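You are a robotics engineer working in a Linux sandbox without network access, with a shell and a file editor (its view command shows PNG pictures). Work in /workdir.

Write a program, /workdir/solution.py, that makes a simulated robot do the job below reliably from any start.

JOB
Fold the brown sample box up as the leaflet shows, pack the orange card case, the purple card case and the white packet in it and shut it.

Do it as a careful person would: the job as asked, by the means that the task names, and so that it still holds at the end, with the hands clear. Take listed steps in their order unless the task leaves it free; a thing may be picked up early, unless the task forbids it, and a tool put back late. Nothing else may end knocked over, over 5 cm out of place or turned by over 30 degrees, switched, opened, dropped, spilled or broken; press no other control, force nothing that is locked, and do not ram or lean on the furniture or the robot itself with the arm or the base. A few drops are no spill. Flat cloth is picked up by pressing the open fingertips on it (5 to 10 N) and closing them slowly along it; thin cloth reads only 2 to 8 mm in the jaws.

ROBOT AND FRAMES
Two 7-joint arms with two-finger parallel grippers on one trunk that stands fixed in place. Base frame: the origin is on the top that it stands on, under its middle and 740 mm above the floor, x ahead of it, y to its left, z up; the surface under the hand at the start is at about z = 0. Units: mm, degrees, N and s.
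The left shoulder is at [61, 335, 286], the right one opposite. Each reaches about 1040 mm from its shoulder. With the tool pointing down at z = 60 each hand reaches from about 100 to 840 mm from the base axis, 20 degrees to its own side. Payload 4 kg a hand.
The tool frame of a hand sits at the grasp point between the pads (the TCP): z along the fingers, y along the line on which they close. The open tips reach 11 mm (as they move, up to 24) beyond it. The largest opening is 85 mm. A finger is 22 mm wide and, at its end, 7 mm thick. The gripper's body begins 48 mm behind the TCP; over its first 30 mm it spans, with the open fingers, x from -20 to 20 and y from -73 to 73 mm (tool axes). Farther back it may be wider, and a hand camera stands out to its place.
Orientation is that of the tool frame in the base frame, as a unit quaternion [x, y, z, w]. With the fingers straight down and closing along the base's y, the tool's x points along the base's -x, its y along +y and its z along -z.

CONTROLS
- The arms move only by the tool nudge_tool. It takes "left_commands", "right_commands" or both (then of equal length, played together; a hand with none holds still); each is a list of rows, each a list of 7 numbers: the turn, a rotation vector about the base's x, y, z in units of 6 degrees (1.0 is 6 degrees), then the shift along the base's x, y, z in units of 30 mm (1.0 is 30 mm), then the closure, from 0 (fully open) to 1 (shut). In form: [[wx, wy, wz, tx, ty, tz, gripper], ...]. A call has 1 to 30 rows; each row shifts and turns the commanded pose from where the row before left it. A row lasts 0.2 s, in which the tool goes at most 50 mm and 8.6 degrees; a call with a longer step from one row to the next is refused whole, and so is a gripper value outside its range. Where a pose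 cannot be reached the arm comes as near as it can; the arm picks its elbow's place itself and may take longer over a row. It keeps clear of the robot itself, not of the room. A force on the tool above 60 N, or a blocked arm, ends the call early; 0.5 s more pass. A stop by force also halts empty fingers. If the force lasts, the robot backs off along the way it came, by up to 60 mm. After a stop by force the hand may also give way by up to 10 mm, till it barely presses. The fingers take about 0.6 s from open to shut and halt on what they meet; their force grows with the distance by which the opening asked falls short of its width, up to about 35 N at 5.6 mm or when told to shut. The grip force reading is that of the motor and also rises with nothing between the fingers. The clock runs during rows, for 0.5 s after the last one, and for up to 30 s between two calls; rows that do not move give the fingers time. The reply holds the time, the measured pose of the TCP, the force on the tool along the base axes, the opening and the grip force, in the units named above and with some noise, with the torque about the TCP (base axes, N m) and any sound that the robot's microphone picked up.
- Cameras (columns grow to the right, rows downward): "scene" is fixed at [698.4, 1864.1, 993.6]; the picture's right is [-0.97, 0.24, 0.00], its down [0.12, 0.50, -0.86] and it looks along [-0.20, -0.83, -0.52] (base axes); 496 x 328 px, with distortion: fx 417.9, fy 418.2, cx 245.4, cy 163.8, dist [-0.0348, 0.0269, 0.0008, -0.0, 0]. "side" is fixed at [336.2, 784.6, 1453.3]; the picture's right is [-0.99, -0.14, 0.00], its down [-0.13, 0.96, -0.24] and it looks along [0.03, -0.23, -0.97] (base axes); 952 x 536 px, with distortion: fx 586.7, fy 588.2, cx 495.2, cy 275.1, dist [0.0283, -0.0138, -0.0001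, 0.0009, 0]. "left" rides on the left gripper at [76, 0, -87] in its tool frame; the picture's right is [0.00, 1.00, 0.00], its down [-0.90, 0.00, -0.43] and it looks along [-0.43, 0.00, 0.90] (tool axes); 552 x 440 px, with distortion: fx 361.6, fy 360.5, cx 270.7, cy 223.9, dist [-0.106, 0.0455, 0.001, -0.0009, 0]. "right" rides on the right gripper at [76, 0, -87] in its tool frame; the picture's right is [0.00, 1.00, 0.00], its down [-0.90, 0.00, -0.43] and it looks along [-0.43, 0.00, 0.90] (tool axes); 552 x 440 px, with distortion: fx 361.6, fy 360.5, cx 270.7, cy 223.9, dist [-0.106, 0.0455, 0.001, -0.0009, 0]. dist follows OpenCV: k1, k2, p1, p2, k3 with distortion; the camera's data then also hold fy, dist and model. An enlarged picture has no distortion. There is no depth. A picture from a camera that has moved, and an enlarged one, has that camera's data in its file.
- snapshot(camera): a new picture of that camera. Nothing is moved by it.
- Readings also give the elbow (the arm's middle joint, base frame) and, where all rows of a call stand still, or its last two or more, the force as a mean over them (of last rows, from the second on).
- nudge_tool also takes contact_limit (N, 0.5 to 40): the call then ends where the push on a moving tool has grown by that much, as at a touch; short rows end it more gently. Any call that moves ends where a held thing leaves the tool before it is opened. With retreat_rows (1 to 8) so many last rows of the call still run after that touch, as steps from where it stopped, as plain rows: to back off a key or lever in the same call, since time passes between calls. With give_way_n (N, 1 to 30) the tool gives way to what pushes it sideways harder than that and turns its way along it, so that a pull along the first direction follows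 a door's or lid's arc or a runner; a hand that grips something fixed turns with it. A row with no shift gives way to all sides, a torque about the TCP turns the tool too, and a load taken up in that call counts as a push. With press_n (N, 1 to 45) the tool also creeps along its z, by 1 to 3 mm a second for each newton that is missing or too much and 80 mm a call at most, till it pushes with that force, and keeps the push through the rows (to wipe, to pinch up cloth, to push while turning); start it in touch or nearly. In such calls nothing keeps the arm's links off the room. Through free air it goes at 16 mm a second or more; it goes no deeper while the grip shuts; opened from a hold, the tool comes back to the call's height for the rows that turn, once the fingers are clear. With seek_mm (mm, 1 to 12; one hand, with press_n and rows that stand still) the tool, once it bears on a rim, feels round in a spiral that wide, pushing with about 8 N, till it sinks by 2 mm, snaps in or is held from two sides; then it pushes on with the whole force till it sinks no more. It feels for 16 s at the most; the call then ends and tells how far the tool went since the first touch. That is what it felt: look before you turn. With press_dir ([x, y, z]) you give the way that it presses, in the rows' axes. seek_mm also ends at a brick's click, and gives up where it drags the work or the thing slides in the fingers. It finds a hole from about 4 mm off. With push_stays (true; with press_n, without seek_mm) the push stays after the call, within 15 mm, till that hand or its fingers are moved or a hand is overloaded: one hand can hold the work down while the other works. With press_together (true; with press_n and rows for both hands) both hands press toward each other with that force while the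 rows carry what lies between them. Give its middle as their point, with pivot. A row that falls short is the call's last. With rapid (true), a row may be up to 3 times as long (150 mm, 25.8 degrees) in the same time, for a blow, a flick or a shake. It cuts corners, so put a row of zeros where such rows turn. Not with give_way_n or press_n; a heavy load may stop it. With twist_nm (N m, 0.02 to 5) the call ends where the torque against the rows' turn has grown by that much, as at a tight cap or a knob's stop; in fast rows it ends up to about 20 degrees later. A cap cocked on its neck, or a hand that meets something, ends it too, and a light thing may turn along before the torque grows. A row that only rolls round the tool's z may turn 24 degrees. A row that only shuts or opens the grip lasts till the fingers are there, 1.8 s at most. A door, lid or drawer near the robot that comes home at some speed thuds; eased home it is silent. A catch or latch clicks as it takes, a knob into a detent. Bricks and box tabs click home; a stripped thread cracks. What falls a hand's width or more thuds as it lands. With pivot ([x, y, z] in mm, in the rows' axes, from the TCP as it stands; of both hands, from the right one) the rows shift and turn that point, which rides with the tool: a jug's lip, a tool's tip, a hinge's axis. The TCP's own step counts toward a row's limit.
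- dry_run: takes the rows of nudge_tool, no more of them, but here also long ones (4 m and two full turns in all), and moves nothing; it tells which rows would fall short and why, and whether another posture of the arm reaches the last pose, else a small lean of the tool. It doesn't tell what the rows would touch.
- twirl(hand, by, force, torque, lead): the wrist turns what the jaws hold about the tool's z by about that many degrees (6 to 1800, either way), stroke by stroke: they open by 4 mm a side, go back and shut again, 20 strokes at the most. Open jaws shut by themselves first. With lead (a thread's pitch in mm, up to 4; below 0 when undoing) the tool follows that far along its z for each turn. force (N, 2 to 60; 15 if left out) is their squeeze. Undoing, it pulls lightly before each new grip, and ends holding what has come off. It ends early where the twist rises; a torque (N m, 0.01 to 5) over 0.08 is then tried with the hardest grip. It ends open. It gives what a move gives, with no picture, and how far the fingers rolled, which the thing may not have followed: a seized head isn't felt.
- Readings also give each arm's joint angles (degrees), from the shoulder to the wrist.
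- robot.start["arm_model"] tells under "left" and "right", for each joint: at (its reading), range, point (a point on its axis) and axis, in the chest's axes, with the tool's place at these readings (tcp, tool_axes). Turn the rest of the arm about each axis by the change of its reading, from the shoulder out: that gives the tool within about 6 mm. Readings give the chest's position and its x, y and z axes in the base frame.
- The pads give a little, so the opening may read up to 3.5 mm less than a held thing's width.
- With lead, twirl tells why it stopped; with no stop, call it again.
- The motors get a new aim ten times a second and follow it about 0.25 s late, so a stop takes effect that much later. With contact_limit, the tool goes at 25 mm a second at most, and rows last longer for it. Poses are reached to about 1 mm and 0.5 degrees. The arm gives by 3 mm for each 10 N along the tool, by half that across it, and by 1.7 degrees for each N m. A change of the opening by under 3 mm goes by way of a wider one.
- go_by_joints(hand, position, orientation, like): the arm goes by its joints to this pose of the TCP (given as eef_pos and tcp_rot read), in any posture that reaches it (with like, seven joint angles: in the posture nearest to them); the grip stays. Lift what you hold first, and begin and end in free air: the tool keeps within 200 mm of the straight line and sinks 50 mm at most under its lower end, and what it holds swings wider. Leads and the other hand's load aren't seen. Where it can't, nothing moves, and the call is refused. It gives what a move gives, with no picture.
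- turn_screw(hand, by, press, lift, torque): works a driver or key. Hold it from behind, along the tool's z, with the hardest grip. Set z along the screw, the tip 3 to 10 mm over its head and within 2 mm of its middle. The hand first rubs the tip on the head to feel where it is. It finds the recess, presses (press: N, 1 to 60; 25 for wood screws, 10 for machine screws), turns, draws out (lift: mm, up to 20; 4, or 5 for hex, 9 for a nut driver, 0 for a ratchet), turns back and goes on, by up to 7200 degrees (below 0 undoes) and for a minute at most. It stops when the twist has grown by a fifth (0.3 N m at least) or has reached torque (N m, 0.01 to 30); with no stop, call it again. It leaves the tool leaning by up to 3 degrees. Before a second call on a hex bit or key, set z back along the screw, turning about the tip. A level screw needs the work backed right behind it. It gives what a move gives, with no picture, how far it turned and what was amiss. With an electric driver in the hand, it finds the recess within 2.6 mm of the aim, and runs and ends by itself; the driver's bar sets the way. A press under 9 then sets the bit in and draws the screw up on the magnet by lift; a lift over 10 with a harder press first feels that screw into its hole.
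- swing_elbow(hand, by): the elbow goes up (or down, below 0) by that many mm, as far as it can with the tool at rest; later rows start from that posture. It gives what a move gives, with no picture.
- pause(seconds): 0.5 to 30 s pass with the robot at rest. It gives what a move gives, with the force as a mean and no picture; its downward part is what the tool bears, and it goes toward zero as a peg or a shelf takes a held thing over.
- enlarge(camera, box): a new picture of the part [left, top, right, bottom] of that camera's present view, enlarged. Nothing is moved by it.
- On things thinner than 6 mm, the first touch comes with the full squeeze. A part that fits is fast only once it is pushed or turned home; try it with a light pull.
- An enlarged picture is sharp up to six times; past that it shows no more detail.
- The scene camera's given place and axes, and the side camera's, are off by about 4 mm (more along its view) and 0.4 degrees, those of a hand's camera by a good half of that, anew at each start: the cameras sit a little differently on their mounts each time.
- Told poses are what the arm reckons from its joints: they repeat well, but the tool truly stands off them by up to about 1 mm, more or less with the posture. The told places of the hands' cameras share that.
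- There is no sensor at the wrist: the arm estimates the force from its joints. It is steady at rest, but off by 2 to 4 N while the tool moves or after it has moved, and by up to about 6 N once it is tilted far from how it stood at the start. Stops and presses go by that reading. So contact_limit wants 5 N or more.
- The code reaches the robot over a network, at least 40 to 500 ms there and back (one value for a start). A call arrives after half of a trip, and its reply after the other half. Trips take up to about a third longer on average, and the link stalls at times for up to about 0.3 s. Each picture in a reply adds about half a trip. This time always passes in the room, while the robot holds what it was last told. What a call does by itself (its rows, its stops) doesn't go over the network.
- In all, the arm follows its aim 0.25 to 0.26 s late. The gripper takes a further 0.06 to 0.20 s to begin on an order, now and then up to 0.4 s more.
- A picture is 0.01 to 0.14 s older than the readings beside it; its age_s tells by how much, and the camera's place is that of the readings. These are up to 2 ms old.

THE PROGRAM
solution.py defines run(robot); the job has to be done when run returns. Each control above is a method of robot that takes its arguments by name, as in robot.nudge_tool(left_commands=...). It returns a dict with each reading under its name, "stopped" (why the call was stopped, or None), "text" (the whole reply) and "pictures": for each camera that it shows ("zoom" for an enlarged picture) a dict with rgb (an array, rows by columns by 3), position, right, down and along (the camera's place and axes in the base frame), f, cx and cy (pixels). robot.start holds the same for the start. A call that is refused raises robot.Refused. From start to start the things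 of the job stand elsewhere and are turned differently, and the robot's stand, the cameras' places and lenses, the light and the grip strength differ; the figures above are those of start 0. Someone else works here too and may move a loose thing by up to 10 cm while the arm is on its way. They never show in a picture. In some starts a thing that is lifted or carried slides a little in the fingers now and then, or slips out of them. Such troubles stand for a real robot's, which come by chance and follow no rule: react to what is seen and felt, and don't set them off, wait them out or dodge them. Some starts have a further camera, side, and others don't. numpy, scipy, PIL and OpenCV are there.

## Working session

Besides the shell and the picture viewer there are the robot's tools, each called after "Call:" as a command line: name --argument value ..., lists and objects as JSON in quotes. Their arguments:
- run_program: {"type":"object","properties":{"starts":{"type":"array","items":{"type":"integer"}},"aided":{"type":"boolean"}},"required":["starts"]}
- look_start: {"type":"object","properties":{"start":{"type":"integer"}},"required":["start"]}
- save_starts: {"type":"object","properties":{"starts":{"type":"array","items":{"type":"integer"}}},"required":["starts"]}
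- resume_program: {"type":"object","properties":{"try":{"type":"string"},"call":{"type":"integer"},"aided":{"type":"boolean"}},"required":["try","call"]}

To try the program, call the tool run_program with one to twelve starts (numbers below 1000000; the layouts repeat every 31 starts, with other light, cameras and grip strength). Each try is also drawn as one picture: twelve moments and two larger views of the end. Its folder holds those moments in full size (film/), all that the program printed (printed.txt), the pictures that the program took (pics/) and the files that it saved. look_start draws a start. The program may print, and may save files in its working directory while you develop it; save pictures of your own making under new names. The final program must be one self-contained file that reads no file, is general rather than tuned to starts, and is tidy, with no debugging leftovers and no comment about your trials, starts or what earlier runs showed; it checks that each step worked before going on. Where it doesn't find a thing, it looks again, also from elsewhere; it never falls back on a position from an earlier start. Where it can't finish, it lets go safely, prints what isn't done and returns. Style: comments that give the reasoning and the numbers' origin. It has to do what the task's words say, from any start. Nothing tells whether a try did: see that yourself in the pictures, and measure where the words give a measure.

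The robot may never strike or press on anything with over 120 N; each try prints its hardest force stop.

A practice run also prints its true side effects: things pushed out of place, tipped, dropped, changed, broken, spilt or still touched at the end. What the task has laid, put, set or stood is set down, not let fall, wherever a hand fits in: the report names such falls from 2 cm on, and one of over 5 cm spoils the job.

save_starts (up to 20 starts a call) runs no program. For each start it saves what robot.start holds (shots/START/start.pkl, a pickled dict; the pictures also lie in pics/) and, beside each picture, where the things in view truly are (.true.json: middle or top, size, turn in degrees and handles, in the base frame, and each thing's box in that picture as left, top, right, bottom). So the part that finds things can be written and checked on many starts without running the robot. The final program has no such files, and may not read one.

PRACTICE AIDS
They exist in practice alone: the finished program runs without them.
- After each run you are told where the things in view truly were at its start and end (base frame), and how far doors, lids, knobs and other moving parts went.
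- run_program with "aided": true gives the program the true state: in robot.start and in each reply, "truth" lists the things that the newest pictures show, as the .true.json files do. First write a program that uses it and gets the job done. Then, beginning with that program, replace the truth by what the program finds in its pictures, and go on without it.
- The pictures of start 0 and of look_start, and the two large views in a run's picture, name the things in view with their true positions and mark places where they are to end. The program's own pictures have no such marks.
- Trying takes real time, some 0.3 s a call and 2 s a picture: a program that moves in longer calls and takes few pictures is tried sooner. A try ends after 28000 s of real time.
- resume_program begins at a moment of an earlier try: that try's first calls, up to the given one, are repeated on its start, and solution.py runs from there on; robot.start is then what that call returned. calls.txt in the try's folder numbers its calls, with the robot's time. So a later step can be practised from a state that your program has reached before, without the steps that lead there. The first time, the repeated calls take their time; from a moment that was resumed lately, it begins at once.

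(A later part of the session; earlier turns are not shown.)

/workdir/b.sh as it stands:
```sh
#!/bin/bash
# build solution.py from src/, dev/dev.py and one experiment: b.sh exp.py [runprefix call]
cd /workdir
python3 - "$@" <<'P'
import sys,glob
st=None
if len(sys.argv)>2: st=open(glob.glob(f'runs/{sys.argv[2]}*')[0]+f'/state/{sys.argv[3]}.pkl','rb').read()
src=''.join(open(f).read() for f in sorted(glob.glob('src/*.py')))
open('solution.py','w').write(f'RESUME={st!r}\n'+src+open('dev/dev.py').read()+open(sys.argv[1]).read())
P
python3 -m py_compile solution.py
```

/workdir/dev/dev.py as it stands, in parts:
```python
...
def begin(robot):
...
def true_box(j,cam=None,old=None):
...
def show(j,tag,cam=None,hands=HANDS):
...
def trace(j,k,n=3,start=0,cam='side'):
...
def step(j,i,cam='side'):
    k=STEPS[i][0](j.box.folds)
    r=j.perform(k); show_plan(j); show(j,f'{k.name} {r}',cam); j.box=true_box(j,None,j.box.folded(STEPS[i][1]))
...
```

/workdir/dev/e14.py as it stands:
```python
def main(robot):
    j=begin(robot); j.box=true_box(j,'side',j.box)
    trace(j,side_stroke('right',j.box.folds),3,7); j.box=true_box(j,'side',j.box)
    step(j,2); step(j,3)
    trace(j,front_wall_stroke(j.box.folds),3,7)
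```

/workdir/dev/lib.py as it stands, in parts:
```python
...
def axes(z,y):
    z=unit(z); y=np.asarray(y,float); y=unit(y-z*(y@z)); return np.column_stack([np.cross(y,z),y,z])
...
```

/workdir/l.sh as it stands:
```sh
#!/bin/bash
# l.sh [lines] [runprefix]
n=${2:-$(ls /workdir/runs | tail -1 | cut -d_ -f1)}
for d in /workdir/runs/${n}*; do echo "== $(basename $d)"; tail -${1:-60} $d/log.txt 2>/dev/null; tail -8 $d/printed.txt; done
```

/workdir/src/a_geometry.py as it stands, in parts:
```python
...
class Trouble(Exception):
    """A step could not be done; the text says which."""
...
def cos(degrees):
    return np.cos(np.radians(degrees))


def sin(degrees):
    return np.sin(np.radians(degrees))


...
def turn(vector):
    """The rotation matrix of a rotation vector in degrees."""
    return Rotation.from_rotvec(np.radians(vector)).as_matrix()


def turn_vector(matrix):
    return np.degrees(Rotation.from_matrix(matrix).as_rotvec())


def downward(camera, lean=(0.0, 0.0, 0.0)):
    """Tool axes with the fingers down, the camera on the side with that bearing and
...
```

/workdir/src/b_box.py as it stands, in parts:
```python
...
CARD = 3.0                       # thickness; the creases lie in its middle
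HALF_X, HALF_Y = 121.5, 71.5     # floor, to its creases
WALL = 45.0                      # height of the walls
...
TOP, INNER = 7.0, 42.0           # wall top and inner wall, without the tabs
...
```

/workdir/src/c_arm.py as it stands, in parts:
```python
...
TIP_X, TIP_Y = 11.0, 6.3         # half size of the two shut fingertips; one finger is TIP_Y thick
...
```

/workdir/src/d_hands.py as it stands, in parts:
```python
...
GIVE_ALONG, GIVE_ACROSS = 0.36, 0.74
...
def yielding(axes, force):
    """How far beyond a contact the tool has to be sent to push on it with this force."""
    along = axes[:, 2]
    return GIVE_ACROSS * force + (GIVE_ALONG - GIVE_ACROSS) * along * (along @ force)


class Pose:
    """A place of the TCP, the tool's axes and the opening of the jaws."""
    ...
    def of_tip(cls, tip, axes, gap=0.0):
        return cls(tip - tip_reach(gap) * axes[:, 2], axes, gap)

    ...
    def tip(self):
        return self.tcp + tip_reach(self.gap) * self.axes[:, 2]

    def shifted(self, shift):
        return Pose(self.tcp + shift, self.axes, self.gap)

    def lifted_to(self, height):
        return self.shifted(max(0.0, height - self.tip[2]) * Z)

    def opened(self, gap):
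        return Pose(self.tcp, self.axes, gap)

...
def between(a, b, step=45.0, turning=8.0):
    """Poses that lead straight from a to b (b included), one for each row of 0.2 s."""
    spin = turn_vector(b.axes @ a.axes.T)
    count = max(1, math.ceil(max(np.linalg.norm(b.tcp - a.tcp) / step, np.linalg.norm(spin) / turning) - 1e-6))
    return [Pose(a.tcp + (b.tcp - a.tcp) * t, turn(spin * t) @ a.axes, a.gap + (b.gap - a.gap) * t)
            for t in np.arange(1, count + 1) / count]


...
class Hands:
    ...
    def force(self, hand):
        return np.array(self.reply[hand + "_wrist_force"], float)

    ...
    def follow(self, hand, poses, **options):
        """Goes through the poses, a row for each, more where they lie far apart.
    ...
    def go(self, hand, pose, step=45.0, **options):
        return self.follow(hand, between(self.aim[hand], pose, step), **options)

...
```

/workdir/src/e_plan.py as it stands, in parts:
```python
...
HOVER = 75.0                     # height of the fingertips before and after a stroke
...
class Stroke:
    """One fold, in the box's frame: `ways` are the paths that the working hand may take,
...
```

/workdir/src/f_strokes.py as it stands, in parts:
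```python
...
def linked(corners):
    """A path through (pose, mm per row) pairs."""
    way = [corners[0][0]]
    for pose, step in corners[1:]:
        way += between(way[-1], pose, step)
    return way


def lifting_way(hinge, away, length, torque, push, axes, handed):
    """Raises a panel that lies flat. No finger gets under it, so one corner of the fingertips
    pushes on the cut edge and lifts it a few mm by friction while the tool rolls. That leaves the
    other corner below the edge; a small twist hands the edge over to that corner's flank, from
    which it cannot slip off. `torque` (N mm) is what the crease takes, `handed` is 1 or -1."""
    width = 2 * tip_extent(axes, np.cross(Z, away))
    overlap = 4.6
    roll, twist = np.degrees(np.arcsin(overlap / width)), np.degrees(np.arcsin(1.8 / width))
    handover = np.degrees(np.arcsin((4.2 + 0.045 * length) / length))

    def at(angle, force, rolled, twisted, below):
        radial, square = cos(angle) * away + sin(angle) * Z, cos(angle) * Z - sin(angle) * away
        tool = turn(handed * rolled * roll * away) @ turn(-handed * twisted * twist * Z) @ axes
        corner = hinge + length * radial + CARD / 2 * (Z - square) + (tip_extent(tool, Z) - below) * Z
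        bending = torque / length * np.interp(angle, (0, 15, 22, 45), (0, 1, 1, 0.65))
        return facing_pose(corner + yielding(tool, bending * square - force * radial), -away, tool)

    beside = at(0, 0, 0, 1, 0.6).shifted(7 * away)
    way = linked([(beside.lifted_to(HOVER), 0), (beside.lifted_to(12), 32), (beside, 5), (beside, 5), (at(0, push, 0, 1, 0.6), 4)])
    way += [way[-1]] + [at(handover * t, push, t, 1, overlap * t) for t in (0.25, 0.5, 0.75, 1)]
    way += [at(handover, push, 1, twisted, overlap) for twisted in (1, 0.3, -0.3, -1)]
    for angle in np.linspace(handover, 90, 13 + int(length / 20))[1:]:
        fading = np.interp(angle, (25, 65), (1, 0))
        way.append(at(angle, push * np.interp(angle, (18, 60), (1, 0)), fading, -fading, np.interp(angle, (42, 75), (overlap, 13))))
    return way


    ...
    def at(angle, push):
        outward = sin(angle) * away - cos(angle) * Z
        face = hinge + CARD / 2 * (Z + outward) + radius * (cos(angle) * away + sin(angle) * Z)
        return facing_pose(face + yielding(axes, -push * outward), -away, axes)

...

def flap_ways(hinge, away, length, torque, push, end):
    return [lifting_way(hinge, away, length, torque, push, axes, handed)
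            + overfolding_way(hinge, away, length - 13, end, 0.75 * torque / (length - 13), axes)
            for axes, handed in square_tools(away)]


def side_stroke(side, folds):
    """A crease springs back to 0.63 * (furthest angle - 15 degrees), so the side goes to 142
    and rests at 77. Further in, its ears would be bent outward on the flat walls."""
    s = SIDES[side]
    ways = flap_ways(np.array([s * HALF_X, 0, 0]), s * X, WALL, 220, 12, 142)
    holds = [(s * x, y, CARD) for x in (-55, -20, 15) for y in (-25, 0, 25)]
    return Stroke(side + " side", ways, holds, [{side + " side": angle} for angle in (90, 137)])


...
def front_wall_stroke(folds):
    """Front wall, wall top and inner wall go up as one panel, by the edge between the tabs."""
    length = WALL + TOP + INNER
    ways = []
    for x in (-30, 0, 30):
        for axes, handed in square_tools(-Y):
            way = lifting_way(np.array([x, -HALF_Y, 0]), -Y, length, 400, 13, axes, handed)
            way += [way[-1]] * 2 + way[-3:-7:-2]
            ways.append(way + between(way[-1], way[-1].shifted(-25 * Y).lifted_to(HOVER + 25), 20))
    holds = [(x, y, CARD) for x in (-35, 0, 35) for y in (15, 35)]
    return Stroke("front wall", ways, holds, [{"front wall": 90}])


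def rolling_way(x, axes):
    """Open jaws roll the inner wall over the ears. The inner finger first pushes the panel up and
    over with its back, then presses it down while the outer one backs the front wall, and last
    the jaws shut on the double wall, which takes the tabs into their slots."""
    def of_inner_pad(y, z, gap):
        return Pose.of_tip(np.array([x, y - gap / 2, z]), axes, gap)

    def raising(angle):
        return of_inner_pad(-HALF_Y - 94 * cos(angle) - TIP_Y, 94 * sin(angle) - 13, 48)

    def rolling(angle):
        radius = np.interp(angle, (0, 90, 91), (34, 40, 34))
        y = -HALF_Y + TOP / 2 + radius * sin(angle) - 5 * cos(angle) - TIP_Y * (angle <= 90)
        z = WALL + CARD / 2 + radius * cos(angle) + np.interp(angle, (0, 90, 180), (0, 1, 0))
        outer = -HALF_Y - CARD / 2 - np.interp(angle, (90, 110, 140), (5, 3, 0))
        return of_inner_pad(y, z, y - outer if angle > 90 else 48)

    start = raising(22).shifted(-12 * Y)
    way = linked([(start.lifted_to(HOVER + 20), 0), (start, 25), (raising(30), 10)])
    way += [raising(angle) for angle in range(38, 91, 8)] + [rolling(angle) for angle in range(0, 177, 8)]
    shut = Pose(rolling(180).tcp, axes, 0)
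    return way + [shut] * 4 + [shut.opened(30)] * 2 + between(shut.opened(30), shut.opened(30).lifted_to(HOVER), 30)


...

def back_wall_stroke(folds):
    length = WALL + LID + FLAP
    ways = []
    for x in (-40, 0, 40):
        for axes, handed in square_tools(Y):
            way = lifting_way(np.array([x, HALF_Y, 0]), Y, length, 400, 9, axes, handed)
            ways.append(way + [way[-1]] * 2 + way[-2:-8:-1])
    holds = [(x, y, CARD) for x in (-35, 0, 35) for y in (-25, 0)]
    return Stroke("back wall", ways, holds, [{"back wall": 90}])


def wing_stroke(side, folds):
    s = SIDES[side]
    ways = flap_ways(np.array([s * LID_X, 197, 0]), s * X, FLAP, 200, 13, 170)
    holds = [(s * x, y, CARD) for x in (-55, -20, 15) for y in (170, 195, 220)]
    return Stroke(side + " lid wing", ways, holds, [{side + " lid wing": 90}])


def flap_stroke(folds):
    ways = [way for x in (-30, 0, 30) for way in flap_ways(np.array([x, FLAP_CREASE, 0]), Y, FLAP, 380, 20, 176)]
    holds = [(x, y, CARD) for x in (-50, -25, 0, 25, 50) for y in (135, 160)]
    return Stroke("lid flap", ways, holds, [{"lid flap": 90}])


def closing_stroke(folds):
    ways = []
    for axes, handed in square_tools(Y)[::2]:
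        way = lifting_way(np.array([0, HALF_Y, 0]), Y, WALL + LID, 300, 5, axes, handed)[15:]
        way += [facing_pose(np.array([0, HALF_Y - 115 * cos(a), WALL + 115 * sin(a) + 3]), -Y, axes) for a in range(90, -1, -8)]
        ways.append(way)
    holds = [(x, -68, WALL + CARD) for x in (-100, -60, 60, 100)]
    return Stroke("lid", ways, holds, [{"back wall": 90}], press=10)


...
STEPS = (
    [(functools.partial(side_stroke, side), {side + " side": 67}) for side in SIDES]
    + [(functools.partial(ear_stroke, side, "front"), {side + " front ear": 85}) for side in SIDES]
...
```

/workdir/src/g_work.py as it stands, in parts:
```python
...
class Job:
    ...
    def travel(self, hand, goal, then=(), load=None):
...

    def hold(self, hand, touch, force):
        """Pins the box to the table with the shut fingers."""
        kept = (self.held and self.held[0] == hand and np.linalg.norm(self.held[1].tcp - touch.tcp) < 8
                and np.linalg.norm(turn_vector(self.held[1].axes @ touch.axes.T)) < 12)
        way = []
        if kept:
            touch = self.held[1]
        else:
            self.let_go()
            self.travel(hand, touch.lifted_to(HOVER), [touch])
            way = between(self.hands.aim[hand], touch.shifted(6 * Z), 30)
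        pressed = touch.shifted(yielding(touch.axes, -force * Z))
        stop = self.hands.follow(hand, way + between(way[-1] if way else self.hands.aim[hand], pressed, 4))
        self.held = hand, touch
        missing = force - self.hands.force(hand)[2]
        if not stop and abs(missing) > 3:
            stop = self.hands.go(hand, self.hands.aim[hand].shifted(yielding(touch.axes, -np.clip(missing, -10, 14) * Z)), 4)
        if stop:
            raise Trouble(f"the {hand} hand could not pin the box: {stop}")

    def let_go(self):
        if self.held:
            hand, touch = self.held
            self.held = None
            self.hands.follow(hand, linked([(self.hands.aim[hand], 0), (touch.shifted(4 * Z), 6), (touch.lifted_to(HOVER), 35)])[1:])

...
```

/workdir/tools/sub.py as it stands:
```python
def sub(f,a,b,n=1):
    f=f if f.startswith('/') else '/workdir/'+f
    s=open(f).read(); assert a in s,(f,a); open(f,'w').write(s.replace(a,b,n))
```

```bash
cd /workdir && python3 - <<'E'
import sys; sys.path.insert(0,'tools')
from sub import sub
sub('src/f_strokes.py','turn(-handed * twisted','turn(handed * twisted')
s=open('src/g_work.py').read()
a=s.index('    def hold('); b=s.index('    def let_go')
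s=s[:a]+'''    def hold(self, hand, touch, force):
        """Pins the box to the table with the shut fingers. The arm's sag pushes sideways as well,
        which would use up the table's friction, so the force is read and set right."""
        hands = self.hands
        kept = (self.held and self.held[0] == hand and np.linalg.norm(self.held[1].tcp - touch.tcp) < 8
                and np.linalg.norm(turn_vector(self.held[1].axes @ touch.axes.T)) < 12)
        stop = None
        if not kept:
            self.let_go()
            self.travel(hand, touch.lifted_to(HOVER), [touch])
            self.held = hand, touch
            pressed = touch.shifted(yielding(touch.axes, -0.8 * force * Z))
            stop = hands.follow(hand, linked([(hands.aim[hand], 0), (touch.shifted(6 * Z), 30), (pressed, 4)])[1:])
        for _ in range(2):
            excess = hands.force(hand) - force * Z
            if not stop and np.linalg.norm(excess) > 4:
                stop = hands.go(hand, hands.aim[hand].shifted(yielding(touch.axes, 0.9 * np.clip(excess, -18, 18))), 4)
        if stop:
            raise Trouble(f"the {hand} hand could not pin the box: {stop}")

'''+s[b:]
open('src/g_work.py','w').write(s)
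E
./b.sh dev/e14.py 024_start26 39
```

```text
(no output)
```

Call:
resume_program --try "024_start26" --call 39 --aided true

```text
start 26: the program ran to its end; ended at 189 s after 60 calls; force stops 0; side effects: samples is still touched; picture: runs/027_start26/film.png
truly, at the start (base frame, mm): brown sample box middle [218.0, 77.0, 2.0], turned 172.0 degrees; orange card case middle [474.0, -4.0, 9.0], turned -36.0 degrees; brown sample box inside top [218.0, 75.0, 3.0], turned 172.0 degrees; purple card case middle [364.0, -264.0, 9.0], turned -152.0 degrees; white packet middle [483.0, -217.0, 10.0], turned -101.0 degrees; brown sample box left front ear middle [374.0, 152.0, 2.0], turned to -0.0 degrees (shut 90.0, open 0.0); brown sample box left side middle [361.0, 56.0, 2.0], turned to 0.0 degrees (shut 90.0, open 0.0); brown sample box left back ear middle [347.0, -36.0, 2.0], turned to 0.0 degrees (shut 90.0, open 0.0); brown sample box front wall middle [231.0, 170.0, 2.0], turned to -0.0 degrees (shut 90.0, open 0.0); brown sample box wall top middle [235.0, 196.0, 2.0], turned to -0.0 degrees (shut 90.0, open 0.0); brown sample box inner wall middle [239.0, 221.0, 2.0], turned to -0.0 degrees (shut 90.0, open 0.0); brown sample box left lid wing middle [324.0, -127.0, 2.0], turned to 0.0 degrees (shut 90.0, open 0.0); brown sample box back wall middle [204.0, -16.0, 2.0], turned to -0.0 degrees (shut 90.0, open 0.0); brown sample box lid flap middle [179.0, -188.0, 2.0], turned to 0.0 degrees (shut 90.0, open 0.0); brown sample box lid middle [191.0, -104.0, 2.0], turned to -0.0 degrees (shut 90.0, open 0.0); brown sample box right front ear middle [89.0, 194.0, 2.0], turned to -0.0 degrees (shut 90.0, open 0.0)
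truly, at the end (base frame, mm): brown sample box middle [430.0, -90.0, 2.0], turned 175.0 degrees; orange card case middle [704.0, -236.0, 9.0], turned -66.0 degrees; brown sample box inside top [430.0, -92.0, 3.0], turned 175.0 degrees; purple card case middle [354.0, -480.0, 9.0], turned 169.0 degrees; white packet middle [494.0, -515.0, 10.0], turned -139.0 degrees; brown sample box back wall middle [421.0, -184.0, 2.0], turned to 0.2 degrees (shut 90.0, open 0.0); brown sample box inner wall middle [442.0, 39.0, 46.0], turned to 1.0 degrees (shut 90.0, open 0.0); brown sample box wall top middle [440.0, 20.0, 31.0], turned to 0.9 degrees (shut 90.0, open 0.0); brown sample box left side middle [563.0, -103.0, 20.0], turned to 56.5 degrees (shut 90.0, open 0.0); brown sample box left back ear middle [554.0, -196.0, 20.0], turned to 0.1 degrees (shut 90.0, open 0.0); brown sample box front wall middle [438.0, -1.0, 15.0], turned to 36.6 degrees (shut 90.0, open 0.0); brown sample box left front ear middle [546.0, -27.0, 36.0], turned to 79.1 degrees (shut 90.0, open 0.0); brown sample box lid middle [413.0, -273.0, 2.0], turned to -0.1 degrees (shut 90.0, open 0.0); brown sample box right side middle [299.0, -78.0, 22.0], turned to 63.4 degrees (shut 90.0, open 0.0); brown sample box right front ear middle [330.0, -7.0, 34.0], turned to 78.5 degrees (shut 90.0, open 0.0); brown sample box right back ear middle [290.0, -172.0, 21.0], turned to -0.5 degrees (shut 90.0, open 0.0)
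truly, parts that move: brown sample box left front ear turns from 90 (shut) to 0 (open) degrees: -0 at the start, -0 to 82.6 on the way, 79.1 at the end; brown sample box left side turns from 90 (shut) to 0 (open) degrees: 0 at the start, 0 to 64.5 on the way, 56.5 at the end; brown sample box left back ear turns from 90 (shut) to 0 (open) degrees: 0 at the start, 0 to 0.1 on the way, 0.1 at the end; brown sample box front wall turns from 90 (shut) to 0 (open) degrees: -0 at the start, -0 to 77.4 on the way, 36.6 at the end; brown sample box wall top turns from 90 (shut) to 0 (open) degrees: -0 at the start, -0 to 14.4 on the way, 0.9 at the end; brown sample box inner wall turns from 90 (shut) to 0 (open) degrees: -0 at the start, -0 to 13.1 on the way, 1 at the end; brown sample box left lid wing turns from 90 (shut) to 0 (open) degrees: 0 at the start, 0 to 0.1 on the way, 0.1 at the end; brown sample box back wall turns from 90 (shut) to 0 (open) degrees: -0 at the start, -0 to 0.2 on the way, 0.2 at the end
```

```bash
cd /workdir && ./l.sh 70
```

```text
== 027_start26
   plan 34 worker left cam 85 hold [-55.0, -25.0, 3.0] roll 0 lean [0.0, 0.0]
[47] ready t=108 box [429.2, -88.8] y174.8 LS=64 | l [180.4, 0.4, 74.9] f[0, -1, 1] | r [-54.8, -25.3, 3.0] f[1, 0, 30]
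[48] 7 d[-0.2, -0.0] -0.1  | l [177.3, -0.1, 0.5] f[1, 0, 7]
[49] 10 aim [164.8, 0.0, -0.6]  d[-0.2, -0.0] -0.1  | l [171.3, 0.1, 0.5] f[13, -1, 7]
[50] 13 aim [164.7, -0.0, 2.2]  d[-0.2, -0.0] -0.1 RS=2 | l [171.2, 0.0, 1.5] f[12, -2, 4]
[51] 16 aim [164.4, -0.1, 4.4]  d[-0.6, -0.1] -0.1 RS=5 | l [171.1, -0.5, 3.7] f[11, -1, 1]
[52] 19 aim [164.4, -0.1, 4.4]  d[-0.8, -0.1] -0.1  | l [171.1, 0.3, 3.1] f[10, 2, 0]
[53] 22 aim [161.9, 0.0, 17.3]  d[-0.8, -0.1] -0.1 RS=21 | l [168.5, 0.5, 15.6] f[11, 3, -1]
[54] 25 aim [157.9, 0.0, 27.3]  d[-1.0, -0.1] 0.0 RS=40 | l [161.7, 0.5, 26.9] f[7, -3, 0]
[55] 28 aim [149.2, -0.0, 31.5]  d[-1.0, -0.1] 0.0 RS=53 | l [153.7, 0.8, 33.1] f[10, -1, 4]
[56] 31 aim [136.1, 0.0, 32.5]  d[-1.0, -0.1] 0.0 RS=73 | l [139.8, 0.7, 39.6] f[9, -3, 16]
[57] 34 aim [121.1, 0.0, 33.1]  d[-1.0, -0.1] 0.0 RS=100 | l [120.0, 1.0, 40.7] f[3, -4, 14]
[58] 37 aim [107.8, 0.0, 27.7]  d[-1.0, 0.1] 0.2 RS=126 | l [104.3, 1.1, 32.8] f[-1, -1, 10]
[59] 40 aim [101.2, -0.0, 20.9]  d[-1.0, 0.1] 0.2 RS=138 RFE=-6 | l [100.3, 1.5, 26.0] f[2, -1, 10]
[60] 43 aim [122.6, 0.0, 33.1]  d[-1.0, 0.1] 0.2 RS=106 RFE=-0 | l [122.5, -0.5, 33.3] f[1, -2, 1]
[61] 46 aim [147.1, 0.0, 52.0]  d[-1.0, 0.1] 0.2 RS=71 | l [146.5, -0.5, 52.1] f[1, 0, 0]
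[62] 49 aim [150.1, -0.0, 75.0]  d[-1.0, 0.1] 0.2  | l [149.5, -0.2, 75.2] f[0, 0, 1]
   plan 35 worker right cam -135 hold [70.0, 35.0, 3.0] roll 3 lean [0.0, 0.0]
[71] left front ear None t=146 box [429.8, -89.8] y174.8 LS=56 LFE=79 RS=71 | l [69.2, 34.8, 3.2] f[1, 0, 15] | r [-118.0, -96.0, 73.7] f[-1, 0, 1]
   plan 35 worker left cam 135 hold [-70.0, 35.0, 3.0] roll 1 lean [0.0, 0.0]
[79] right front ear None t=162 box [429.8, -89.8] y174.8 LS=56 LFE=79 RS=63 RFE=78 | l [112.2, -96.1, 75.2] f[0, 0, 1] | r [-69.5, 33.4, 2.9] f[0, 1, 16]
   plan 34 worker left cam -175 hold [-35.0, 35.0, 3.0] roll 4 lean [0.0, 0.0]
[86] ready t=172 box [429.8, -89.8] y174.8 LS=56 LFE=79 RS=63 RFE=78 | l [-30.6, -180.3, 74.6] f[0, -1, 1] | r [-35.4, 34.6, 2.8] f[0, 1, 33]
[87] 7 d[0.0, 0.0] 0.0  | l [-30.7, -179.1, 0.7] f[2, -1, 6]
[88] 10 aim [-30.0, -166.4, -0.6]  d[0.0, 0.0] 0.0  | l [-30.4, -172.3, 0.5] f[1, -7, 9]
[89] 13 aim [-30.0, -163.1, 1.6]  d[0.0, 0.0] 0.0  | l [-30.6, -171.2, 0.9] f[1, -12, 6]
[90] 16 aim [-30.0, -162.8, 6.3]  d[-0.0, 0.2] -0.0 FW=2 WT=2 IW=1 | l [-30.1, -171.3, 4.4] f[1, -13, 3]
[91] 19 aim [-30.0, -162.1, 6.3]  d[-0.0, 0.2] -0.0  | l [-30.7, -171.4, 4.2] f[1, -11, 2]
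[92] 22 aim [-30.0, -159.4, 23.6]  d[-0.0, 0.4] 0.0 FW=7 WT=7 IW=6 | l [-30.9, -168.3, 21.6] f[-1, -13, 2]
[93] 25 aim [-30.1, -152.4, 46.4]  d[-0.0, 0.4] 0.0 FW=18 WT=12 IW=11 | l [-31.0, -157.9, 45.1] f[1, -9, 2]
[94] 28 aim [-30.0, -139.3, 64.5]  d[-0.0, 0.4] 0.0 FW=34 | l [-31.0, -143.3, 64.0] f[2, -7, 3]
[95] 31 aim [-30.0, -119.3, 75.4]  d[-0.0, 0.4] 0.0 FW=49 | l [-31.4, -123.1, 77.7] f[1, -7, 8]
[96] 34 aim [-30.0, -94.6, 80.8]  d[-0.0, 0.4] 0.0 FW=65 WT=14 IW=13 | l [-31.5, -96.8, 86.5] f[2, -5, 13]
[97] 37 aim [-30.0, -77.3, 82.5]  d[-0.0, 0.4] 0.0 FW=77 LFE=83 RFE=83 | l [-31.5, -77.1, 88.8] f[1, -4, 13]
[98] 40 aim [-30.0, -111.3, 77.5]  d[-0.0, 0.4] 0.0 FW=56 WT=12 IW=12 LFE=79 RFE=79 | l [-31.6, -113.4, 82.4] f[1, -5, 10]
[99] 43 aim [-30.0, -136.3, 100.0]  d[-0.0, 0.4] 0.0 FW=37 WT=1 IW=1 | l [-30.6, -136.4, 99.5] f[1, -1, 1]
```

```bash
cd /workdir && python3 - <<'E'
import sys; sys.path.insert(0,'tools')
from sub import sub
f='src/f_strokes.py'
sub(f,'overlap = 4.6','overlap = 5.5')
sub(f,'(4.2 + 0.045 * length)','(overlap + 0.045 * length)')
sub(f,'np.interp(angle, (42, 75), (overlap, 13))','np.interp(angle, (42, 90), (overlap, overlap + 1.5))')
sub(f,'length - 13, end, 0.75 * torque / (length - 13)','length - 7, end, 0.75 * torque / (length - 7)')
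s=open(f).read(); a=s.index('def rolling_way'); b=s.index('def back_wall_stroke')
s=s[:a]+'''def rolling_way(x, rest, axes):
    """Open jaws roll the inner wall over the ears. The inner finger first pushes the panel up and
    over with its back, then presses it down while the outer one backs the front wall, and last
    the jaws shut on the double wall, which takes the tabs into their slots."""
    def of_inner_pad(y, z, gap):
        return Pose.of_tip(np.array([x, y - gap / 2, z]), axes, gap)

    def raising(angle):
        return of_inner_pad(-HALF_Y - 94 * cos(angle) - TIP_Y, 94 * sin(angle) - 10, 46)

    def rolling(angle):
        radius = 37.5 - TIP_Y * (angle > 90)
        push = np.interp(angle, (0, 30, 180), (4, 7, 3))
        y = -HALF_Y + TOP / 2 + radius * sin(angle) - (5 - GIVE_ACROSS * push) * cos(angle) - TIP_Y * (angle <= 90)
        z = WALL + CARD / 2 + radius * cos(angle) + (3 - GIVE_ALONG * push) * sin(angle)
        outer = -HALF_Y - CARD / 2 - np.interp(angle, (90, 110, 140), (6, 3, 0))
        return of_inner_pad(y, z, y - outer if angle > 90 else 46)

    start = raising(rest).shifted(-14 * Y)
    way = linked([(start.lifted_to(HOVER + 20), 0), (start, 25), (raising(rest), 7)])
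    way += [raising(angle) for angle in np.arange(rest + 8, 88, 8)] + [rolling(angle) for angle in range(0, 177, 8)]
    shut = Pose(rolling(180).tcp, axes, 0)
    return way + [shut] * 4 + [shut.opened(30)] * 2 + between(shut.opened(30), shut.opened(30).lifted_to(HOVER), 30)


def roll_stroke(folds):
    ways = [rolling_way(x, folds["front wall"], downward(camera)) for x in (-25, 0, 25) for camera in (0, 180)]
    holds = [(x, y, CARD) for x in (-60, -30, 0, 30, 60) for y in (15, 35)]
    return Stroke("inner wall", ways, holds, [{"front wall": 90}])


'''+s[b:]
open(f,'w').write(s)
E
cat > dev/e14.py <<'E'
def main(robot):
    j=begin(robot); j.box=true_box(j,'side',j.box)
    trace(j,roll_stroke(j.box.folds),2,8); show(j,'end','side')
E
./b.sh dev/e14.py 027_start26 99
```

```text
(no output)
```

Call:
resume_program --try "027_start26" --call 99 --aided true

```text
start 26: the program ran to its end; ended at 224 s after 27 calls; force stops 0; side effects: samples is still touched; samples inner is still touched; picture: runs/028_start26/film.png
truly, at the start (base frame, mm): brown sample box middle [218.0, 77.0, 2.0], turned 172.0 degrees; orange card case middle [474.0, -4.0, 9.0], turned -36.0 degrees; brown sample box inside top [218.0, 75.0, 3.0], turned 172.0 degrees; purple card case middle [364.0, -264.0, 9.0], turned -152.0 degrees; white packet middle [483.0, -217.0, 10.0], turned -101.0 degrees; brown sample box left front ear middle [374.0, 152.0, 2.0], turned to -0.0 degrees (shut 90.0, open 0.0); brown sample box left side middle [361.0, 56.0, 2.0], turned to 0.0 degrees (shut 90.0, open 0.0); brown sample box left back ear middle [347.0, -36.0, 2.0], turned to 0.0 degrees (shut 90.0, open 0.0); brown sample box front wall middle [231.0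, 170.0, 2.0], turned to -0.0 degrees (shut 90.0, open 0.0); brown sample box wall top middle [235.0, 196.0, 2.0], turned to -0.0 degrees (shut 90.0, open 0.0); brown sample box inner wall middle [239.0, 221.0, 2.0], turned to -0.0 degrees (shut 90.0, open 0.0); brown sample box left lid wing middle [324.0, -127.0, 2.0], turned to 0.0 degrees (shut 90.0, open 0.0); brown sample box back wall middle [204.0, -16.0, 2.0], turned to -0.0 degrees (shut 90.0, open 0.0); brown sample box lid flap middle [179.0, -188.0, 2.0], turned to 0.0 degrees (shut 90.0, open 0.0); brown sample box lid middle [191.0, -104.0, 2.0], turned to -0.0 degrees (shut 90.0, open 0.0); brown sample box right front ear middle [89.0, 194.0, 2.0], turned to -0.0 degrees (shut 90.0, open 0.0)
truly, at the end (base frame, mm): brown sample box middle [430.0, -91.0, 2.0], turned 175.0 degrees; orange card case middle [704.0, -236.0, 9.0], turned -66.0 degrees; brown sample box inside top [429.0, -92.0, 3.0], turned 175.0 degrees; purple card case middle [354.0, -480.0, 9.0], turned 169.0 degrees; white packet middle [494.0, -515.0, 10.0], turned -139.0 degrees; brown sample box inner wall middle [435.0, -35.0, 69.0], turned to 37.7 degrees (shut 90.0, open 0.0); brown sample box wall top middle [436.0, -19.0, 50.0], turned to 8.7 degrees (shut 90.0, open 0.0); brown sample box left side middle [563.0, -103.0, 20.0], turned to 56.5 degrees (shut 90.0, open 0.0); brown sample box front wall middle [436.0, -19.0, 24.0], turned to 89.0 degrees (shut 90.0, open 0.0); brown sample box left front ear middle [545.0, -37.0, 36.0], turned to 98.6 degrees (shut 90.0, open 0.0); brown sample box back wall middle [421.0, -185.0, 2.0], turned to 0.1 degrees (shut 90.0, open 0.0); brown sample box left back ear middle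 [554.0, -196.0, 20.0], turned to 0.1 degrees (shut 90.0, open 0.0); brown sample box right front ear middle [326.0, -17.0, 36.0], turned to 98.2 degrees (shut 90.0, open 0.0); brown sample box right side middle [297.0, -79.0, 21.0], turned to 58.2 degrees (shut 90.0, open 0.0); brown sample box lid middle [413.0, -273.0, 2.0], turned to -0.2 degrees (shut 90.0, open 0.0); brown sample box left lid wing middle [546.0, -288.0, 2.0], turned to 0.1 degrees (shut 90.0, open 0.0)
truly, parts that move: brown sample box left front ear turns from 90 (shut) to 0 (open) degrees: -0 at the start, -0 to 147.2 on the way, 98.6 at the end; brown sample box left side turns from 90 (shut) to 0 (open) degrees: 0 at the start, 0 to 64.5 on the way, 56.5 at the end; brown sample box left back ear turns from 90 (shut) to 0 (open) degrees: 0 at the start, 0 to 0.1 on the way, 0.1 at the end; brown sample box front wall turns from 90 (shut) to 0 (open) degrees: -0 at the start, -0 to 113.6 on the way, 89 at the end; brown sample box wall top turns from 90 (shut) to 0 (open) degrees: -0 at the start, -0 to 21.1 on the way, 8.7 at the end; brown sample box inner wall turns from 90 (shut) to 0 (open) degrees: -0 at the start, -0 to 62.9 on the way, 37.7 at the end; brown sample box left lid wing turns from 90 (shut) to 0 (open) degrees: 0 at the start, 0 to 0.1 on the way, 0.1 at the end; brown sample box back wall turns from 90 (shut) to 0 (open) degrees: -0 at the start, -0 to 0.2 on the way, 0.1 at the end
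```

```bash
cd /workdir && ./l.sh 70
```

```text
== 028_start26
   plan 32 worker left cam 180 hold [-60.0, 15.0, 5.0] roll 4 lean [-8.0, 11.0]
[107] ready t=198 box [429.8, -90.2] y174.8 FW=36 LS=56 LFE=79 RS=63 RFE=78 | l [25.0, -190.6, 94.9] f[-1, 1, 2] g45.5 | r [-60.6, 15.4, 3.2] f[0, 0, 34]
[108] 8 d[0.0, 0.0] 0.0 FW=70 WT=4 IW=4 RFE=79 | l [24.4, -134.9, 77.2] f[0, -2, 1] g45.5
[109] 10 aim [25.0, -109.6, 83.6]  d[0.0, 0.0] 0.0 FW=85 WT=5 IW=4 LFE=86 RFE=87 | l [24.8, -110.2, 82.3] f[-1, -1, 0] g45.3
[110] 12 aim [25.0, -93.5, 83.8]  d[0.0, 0.0] 0.0 FW=94 LFE=98 RFE=99 | l [24.8, -94.4, 82.8] f[1, -2, 1] g45.3
[111] 14 aim [25.0, -82.3, 81.0]  d[0.0, 0.0] 0.0 FW=99 WT=8 IW=6 LFE=107 RFE=112 | l [24.6, -83.0, 80.6] f[-1, -3, 3] g45.5
[112] 16 aim [25.0, -73.2, 75.6]  d[-0.0, 0.2] -0.2 FW=102 WT=10 IW=8 LFE=114 RS=62 RFE=122 | l [24.2, -73.8, 76.7] f[0, -3, 4] g46.0
[113] 18 aim [25.0, -66.4, 68.1]  d[-0.0, 0.2] -0.2 FW=106 LS=56 LFE=125 RS=61 RFE=134 | l [24.3, -66.8, 69.5] f[-2, -2, 5] g46.5
[114] 20 aim [25.0, -61.8, 58.9]  d[-0.0, 0.2] -0.2 FW=110 LS=55 LFE=139 RS=60 RFE=149 | l [23.7, -61.3, 61.3] f[0, -3, 5] g46.7
[115] 22 aim [25.0, -59.9, 48.8]  d[-0.0, 0.2] -0.2 FW=112 LFE=144 RS=58 RFE=151 | l [23.4, -59.4, 51.6] f[1, -2, 7] g48.1
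[116] 24 aim [25.0, -57.2, 40.1]  d[-0.0, 0.4] -0.2 FW=114 LFE=147 RS=57 RFE=152 | l [23.1, -56.0, 44.7] f[1, -1, 9] g42.8
[117] 26 aim [25.0, -57.6, 32.1]  d[-0.0, 0.2] -0.2 WT=14 IW=12 LS=52 LFE=146 RS=55 RFE=150 | l [23.0, -50.2, 41.0] f[0, 4, 12] g39.6
[118] 28 aim [25.0, -59.2, 25.1]  d[-0.0, 0.2] -0.2 FW=109 WT=21 IW=14 LS=52 LFE=134 RS=54 RFE=137 | l [22.5, -48.0, 38.9] f[2, 6, 21] g35.2
[119] 30 aim [25.0, -62.2, 19.7]  d[-0.0, 0.2] -0.2 FW=106 IW=16 LFE=125 RFE=128 | l [22.5, -50.2, 39.1] f[5, 6, 30] g36.3
[120] 32 aim [25.0, -66.0, 16.4]  d[0.0, 0.0] 0.0 FW=104 IW=18 LFE=123 RFE=124 | l [22.5, -52.9, 37.9] f[5, 6, 31] g39.1
[121] 34 aim [25.0, -69.1, 15.6]  d[-0.0, 0.2] -0.2 FW=87 WT=16 IW=58 LS=54 LFE=112 RS=56 RFE=112 | l [22.9, -63.4, 29.3] f[5, 1, 24] g40.0
[122] 36 aim [25.0, -69.1, 15.6]  d[-0.0, 0.2] -0.2 WT=16 IW=59 | l [22.8, -63.5, 29.2] f[5, 1, 24] g40.0
[123] 38 aim [25.0, -69.1, 16.0]  d[-0.0, 0.2] -0.2 FW=86 WT=13 IW=63 | l [22.7, -64.0, 28.8] f[4, 0, 24] g39.6
   TEXT 124 stopped in row 2 (left hand): the held thing left the tool; the commanded pose is now the measured one
[124] 40 aim [25.0, -69.1, 45.5] stopped in row 2 (left hand): the held thing left the tool; the commanded pose is now the measured one d[-0.1, 0.6] 0.0 FW=88 WT=10 IW=43 LS=56 LFE=101 RFE=100 | l [24.3, -69.0, 47.4] f[1, -1, 5] g32.9
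[125] 42 aim [25.0, -69.1, 75.0]  d[-0.1, 0.6] 0.0 FW=86 WT=9 IW=38 LFE=95 RFE=94 | l [24.7, -69.3, 73.5] f[0, 0, 2] g30.8
[126] end t=224 box [429.8, -90.8] y174.8 FW=88 WT=9 IW=38 LS=56 LFE=97 RS=58 RFE=96 | l [24.7, -69.3, 73.5] f[0, 0, 2] g30.8 | r [-60.2, 16.3, 4.3] f[2, 2, 4]
```

```bash
cd /workdir && python3 - <<'E'
import sys; sys.path.insert(0,'tools')
from sub import sub
f='src/f_strokes.py'
sub(f,'def lifting_way(hinge, away, length, torque, push, axes, handed):','def lifting_way(hinge, away, length, torque, push, rest, axes, handed):')
sub(f,'''    beside = at(0, 0, 0, 1, 0.6).shifted(7 * away)
''','''    if length * sin(rest) > 12:
        # The edge stands high enough for the flank to meet it at once.
        touch = at(min(rest, 90), 0, 0, 0, 9)
        beside = touch.shifted((12 + length / 15) * away)
        way = linked([(beside.lifted_to(max(HOVER, beside.tip[2] + 30)), 0), (beside, 25), (touch, 8)])
        return way + [at(angle, push * np.interp(angle, (18, 60), (1, 0)), 0, 0, 9) for angle in np.arange(90, rest, -6)[::-1]]

    beside = at(0, 0, 0, 1, 0.6).shifted(7 * away)
''')
sub(f,'def flap_ways(hinge, away, length, torque, push, end):','def flap_ways(hinge, away, length, torque, push, rest, end):')
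sub(f,'torque, push, axes, handed)\n            +','torque, push, rest, axes, handed)\n            +')
sub(f,'WALL, 220, 12, 142)','WALL, 220, 12, folds[side + " side"], 165)')
sub(f,'length, 400, 13, axes','length, 400, 13, folds["front wall"], axes')
sub(f,'length, 400, 9, axes','length, 400, 9, folds["back wall"], axes')
sub(f,'FLAP, 200, 13, 170)','FLAP, 200, 13, folds[side + " lid wing"], 170)')
sub(f,'FLAP, 380, 20, 176)','FLAP, 380, 20, folds["lid flap"], 176)')
sub(f,'300, 5, axes, handed)[15:]','300, 5, 15, axes, handed)')
sub(f,'{side + " side": 67}','{side + " side": 88}')
E
cat > dev/e14.py <<'E'
def main(robot):
    j=begin(robot); j.box=true_box(j,'side',j.box)
    trace(j,side_stroke('right',j.box.folds),3,28); j.box=true_box(j,'side',j.box)
    for i in (0,2,3,4): step(j,i)
    trace(j,roll_stroke(j.box.folds),2,8); show(j,'end','side')
E
./b.sh dev/e14.py 024_start26 39
```

```text
(no output)
```

Call:
resume_program --try "024_start26" --call 39 --aided true

```text
start 26: the program ran to its end; ended at 224 s after 79 calls; force stops 0; side effects: samples is still touched; samples inner is still touched; picture: runs/029_start26/film.png
truly, at the start (base frame, mm): brown sample box middle [218.0, 77.0, 2.0], turned 172.0 degrees; orange card case middle [474.0, -4.0, 9.0], turned -36.0 degrees; brown sample box inside top [218.0, 75.0, 3.0], turned 172.0 degrees; purple card case middle [364.0, -264.0, 9.0], turned -152.0 degrees; white packet middle [483.0, -217.0, 10.0], turned -101.0 degrees; brown sample box left front ear middle [374.0, 152.0, 2.0], turned to -0.0 degrees (shut 90.0, open 0.0); brown sample box left side middle [361.0, 56.0, 2.0], turned to 0.0 degrees (shut 90.0, open 0.0); brown sample box left back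 ear middle [347.0, -36.0, 2.0], turned to 0.0 degrees (shut 90.0, open 0.0); brown sample box front wall middle [231.0, 170.0, 2.0], turned to -0.0 degrees (shut 90.0, open 0.0); brown sample box wall top middle [235.0, 196.0, 2.0], turned to -0.0 degrees (shut 90.0, open 0.0); brown sample box inner wall middle [239.0, 221.0, 2.0], turned to -0.0 degrees (shut 90.0, open 0.0); brown sample box left lid wing middle [324.0, -127.0, 2.0], turned to 0.0 degrees (shut 90.0, open 0.0); brown sample box back wall middle [204.0, -16.0, 2.0], turned to -0.0 degrees (shut 90.0, open 0.0); brown sample box lid flap middle [179.0, -188.0, 2.0], turned to 0.0 degrees (shut 90.0, open 0.0); brown sample box lid middle [191.0, -104.0, 2.0], turned to -0.0 degrees (shut 90.0, open 0.0); brown sample box right front ear middle [89.0, 194.0, 2.0], turned to -0.0 degrees (shut 90.0, open 0.0)
truly, at the end (base frame, mm): brown sample box middle [429.0, -91.0, 2.0], turned 175.0 degrees; orange card case middle [704.0, -236.0, 9.0], turned -66.0 degrees; brown sample box inside top [429.0, -92.0, 3.0], turned 175.0 degrees; purple card case middle [354.0, -480.0, 9.0], turned 169.0 degrees; white packet middle [494.0, -515.0, 10.0], turned -139.0 degrees; brown sample box inner wall middle [433.0, -36.0, 70.0], turned to 2.8 degrees (shut 90.0, open 0.0); brown sample box wall top middle [435.0, -21.0, 50.0], turned to 34.6 degrees (shut 90.0, open 0.0); brown sample box front wall middle [435.0, -19.0, 24.0], turned to 89.3 degrees (shut 90.0, open 0.0); brown sample box left side middle [558.0, -101.0, 23.0], turned to 70.7 degrees (shut 90.0, open 0.0); brown sample box back wall middle [421.0, -185.0, 2.0], turned to 0.1 degrees (shut 90.0, open 0.0); brown sample box left back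 ear middle [553.0, -195.0, 22.0], turned to -6.8 degrees (shut 90.0, open 0.0); brown sample box left front ear middle [536.0, -35.0, 32.0], turned to 97.8 degrees (shut 90.0, open 0.0); brown sample box right side middle [303.0, -81.0, 24.0], turned to 77.8 degrees (shut 90.0, open 0.0); brown sample box lid middle [414.0, -273.0, 2.0], turned to -0.1 degrees (shut 90.0, open 0.0); brown sample box left lid wing middle [547.0, -287.0, 2.0], turned to 0.1 degrees (shut 90.0, open 0.0); brown sample box right back ear middle [287.0, -171.0, 21.0], turned to -21.9 degrees (shut 90.0, open 0.0)
truly, parts that move: brown sample box left front ear turns from 90 (shut) to 0 (open) degrees: -0 at the start, -6.9 to 119.3 on the way, 97.8 at the end; brown sample box left side turns from 90 (shut) to 0 (open) degrees: 0 at the start, 0 to 73.2 on the way, 70.7 at the end; brown sample box left back ear turns from 90 (shut) to 0 (open) degrees: 0 at the start, -6.9 to 0.1 on the way, -6.8 at the end; brown sample box front wall turns from 90 (shut) to 0 (open) degrees: -0 at the start, -0 to 99.7 on the way, 89.3 at the end; brown sample box wall top turns from 90 (shut) to 0 (open) degrees: -0 at the start, -0 to 54.9 on the way, 34.6 at the end; brown sample box inner wall turns from 90 (shut) to 0 (open) degrees: -0 at the start, -0 to 14.3 on the way, 2.8 at the end; brown sample box left lid wing turns from 90 (shut) to 0 (open) degrees: 0 at the start, 0 to 0.1 on the way, 0.1 at the end; brown sample box back wall turns from 90 (shut) to 0 (open) degrees: -0 at the start, -0 to 0.2 on the way, 0.1 at the end
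```

```bash
cd /workdir && ./l.sh 70
```

```text
== 029_start26
   plan 34 worker left cam 85 hold [-55.0, 25.0, 3.0] roll 5 lean [0.0, 0.0]
[47] ready t=107 box [429.2, -89.0] y174.8 LS=64 | l [180.7, 0.0, 74.4] f[1, 0, 2] | r [-54.9, 24.0, 3.0] f[1, 0, 33]
[48] 28 d[-1.0, -0.1] 0.0 RS=57 | l [151.6, -0.1, 35.0] f[6, 0, 2]
[49] 31 aim [135.9, 0.0, 38.9]  d[-1.0, -0.1] 0.0 RS=76 | l [138.3, 0.1, 41.1] f[6, 0, 7]
[50] 34 aim [120.8, -0.0, 39.1]  d[-1.0, -0.1] 0.0 RS=98 | l [121.8, -0.1, 40.8] f[4, 1, 6]
[51] 37 aim [105.6, -0.0, 33.3]  d[-1.0, -0.1] 0.0 RS=123 | l [106.2, 0.2, 34.5] f[3, -2, 4]
[52] 40 aim [94.6, 0.0, 21.4]  d[-1.0, -0.1] 0.0 RS=140 RFE=-9 | l [96.4, 0.1, 26.4] f[7, -3, 10]
[53] 43 aim [90.7, -0.0, 11.3]  d[-1.0, -0.1] 0.0 RS=149 RFE=-34 | l [92.6, 0.3, 21.3] f[8, -5, 19]
[54] 46 aim [107.2, 0.0, 33.5]  d[-1.0, -0.1] 0.0 RS=123 RFE=-22 | l [106.8, -0.8, 34.4] f[0, -1, 2]
[55] 49 aim [145.2, -0.0, 35.3]  d[-1.0, -0.1] 0.0 RS=77 | l [142.7, 0.1, 39.2] f[-1, -2, 8]
[56] 52 aim [151.2, 0.0, 75.0]  d[-1.0, -0.1] 0.0  | l [151.1, -0.3, 75.5] f[0, 0, 0]
   plan 34 worker right cam -180 hold [55.0, 25.0, 3.0] roll 5 lean [0.0, 0.0]
[66] left side None t=141 box [429.8, -89.4] y175.0 LS=73 LFE=-7 LBE=-7 RS=78 RFE=-22 RBE=-22 | l [54.8, 25.0, 2.9] f[2, -2, 30] | r [-155.4, -0.5, 74.1] f[0, 2, 0]
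   plan 43 worker right cam -135 hold [70.0, 35.0, 3.0] roll 3 lean [0.0, 0.0]
[74] left front ear None t=157 box [429.2, -89.2] y174.8 LS=66 LFE=80 RS=78 RFE=-22 RBE=-22 | l [70.1, 35.2, 3.2] f[0, -1, 16] | r [-110.1, -95.5, 74.4] f[0, 1, 2]
   plan 35 worker left cam 135 hold [-70.0, 5.0, 3.0] roll -2 lean [0.0, 0.0]
[83] right front ear None t=174 box [429.8, -89.2] y174.8 LS=66 LFE=80 LBE=-7 RS=76 RFE=81 | l [106.2, -95.5, 75.0] f[0, 2, 0] | r [-70.0, 3.8, 2.8] f[1, 2, 18]
   plan 34 worker left cam -175 hold [-35.0, 35.0, 3.0] roll 4 lean [0.0, 0.0]
[92] front wall None t=193 box [429.0, -90.2] y175.3 FW=38 LS=66 LFE=80 LBE=-7 RS=77 RFE=81 RBE=-22 | l [29.9, -136.0, 100.1] f[3, 0, 0] | r [-34.9, 35.6, 3.0] f[1, 2, 34]
   plan 32 worker left cam 180 hold [-60.0, 35.0, 5.0] roll 6 lean [-8.0, 11.0]
[99] ready t=202 box [429.0, -90.2] y175.3 FW=37 LS=66 LFE=80 LBE=-7 RS=77 RFE=81 | l [25.4, -190.1, 95.3] f[-1, 0, 2] g45.5 | r [-59.8, 35.0, 3.2] f[1, -2, 31]
[100] 8 d[0.0, 0.0] 0.0 FW=71 WT=4 IW=3 LFE=81 RFE=84 | l [24.6, -133.6, 78.2] f[1, -3, 2] g45.5
[101] 10 aim [25.0, -108.2, 83.7]  d[0.0, 0.0] 0.0 FW=86 WT=5 IW=4 LFE=88 RFE=88 | l [24.8, -108.2, 83.2] f[1, -3, 1] g45.3
[102] 12 aim [25.0, -93.5, 83.8]  d[0.0, 0.0] 0.0 FW=93 WT=7 IW=6 LFE=97 RFE=103 | l [24.3, -93.8, 83.0] f[0, -3, 0] g45.3
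[103] 14 aim [25.0, -82.3, 81.0]  d[0.0, 0.0] 0.0 FW=96 WT=10 IW=8 LFE=104 RFE=121 | l [24.3, -83.2, 81.3] f[0, -2, 3] g45.5
[104] 16 aim [25.0, -73.2, 75.6]  d[0.0, 0.0] 0.0 FW=98 WT=13 IW=11 LFE=112 RFE=139 | l [24.1, -72.0, 77.5] f[1, -2, 5] g46.5
[105] 18 aim [25.0, -66.4, 68.1]  d[0.0, 0.0] 0.0 FW=100 WT=16 IW=13 LS=65 LFE=116 RFE=146 | l [24.0, -65.5, 71.8] f[-1, -4, 5] g46.7
[106] 20 aim [25.0, -61.8, 58.9]  d[0.0, 0.0] 0.0 WT=23 RFE=147 | l [23.7, -60.6, 62.9] f[0, -4, 6] g47.6
[107] 22 aim [25.0, -59.9, 48.8]  d[0.0, 0.0] 0.0  | l [23.2, -58.2, 53.5] f[0, -2, 6] g48.8
[108] 24 aim [25.0, -57.2, 40.1]  d[0.0, 0.0] 0.0 FW=96 WT=34 LS=66 LFE=113 RFE=126 | l [23.5, -53.9, 46.6] f[1, 0, 9] g43.7
[109] 26 aim [25.0, -57.6, 32.1]  d[0.0, 0.0] 0.0 FW=99 WT=39 LS=68 LFE=119 RFE=141 | l [23.2, -55.0, 37.3] f[0, -1, 11] g38.4
[110] 28 aim [25.0, -59.2, 25.1]  d[0.0, 0.0] 0.0 FW=97 WT=40 IW=13 LFE=118 RFE=133 | l [23.1, -55.5, 37.3] f[3, -1, 21] g37.3
[111] 30 aim [25.0, -62.2, 19.7]  d[0.0, 0.0] 0.0 FW=96 WT=41 LFE=116 RFE=124 | l [22.8, -56.3, 37.1] f[6, -1, 30] g37.3
[112] 32 aim [25.0, -66.0, 16.4]  d[0.0, 0.0] 0.0 FW=88 WT=51 IW=14 LS=70 LFE=110 RFE=101 | l [22.4, -61.1, 34.9] f[5, -1, 28] g38.0
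[113] 34 aim [25.0, -69.1, 15.6]  d[-0.0, 0.2] -0.2 FW=86 WT=55 LFE=108 RFE=99 | l [22.3, -62.7, 33.5] f[4, 0, 29] g38.4
[114] 36 aim [25.0, -69.1, 15.6]  d[-0.0, 0.2] -0.2  | l [22.3, -62.8, 33.4] f[4, 0, 28] g38.4
[115] 38 aim [25.0, -69.1, 16.0]  d[-0.0, 0.4] -0.2  | l [22.2, -63.0, 33.4] f[4, 0, 28] g38.9
   TEXT 116 stopped in row 2 (left hand): the held thing left the tool; the commanded pose is now the measured one
[116] 40 aim [25.0, -69.1, 45.5] stopped in row 2 (left hand): the held thing left the tool; the commanded pose is now the measured one d[-0.0, 0.6] 0.0 FW=90 WT=42 IW=5 LFE=102 RFE=97 | l [23.8, -67.0, 48.6] f[2, -2, 5] g32.4
[117] 42 aim [25.0, -69.1, 75.0]  d[-0.0, 0.6] 0.0 FW=87 WT=34 IW=3 LFE=94 RFE=91 | l [24.7, -70.1, 74.1] f[0, 0, 2] g30.8
[118] end t=224 box [429.0, -90.8] y175.3 FW=88 WT=35 IW=3 LS=71 LFE=96 LBE=-7 RS=78 RFE=93 | l [24.7, -70.1, 74.1] f[0, 0, 2] g30.8 | r [-59.3, 35.9, 4.0] f[2, 2, 5]
```

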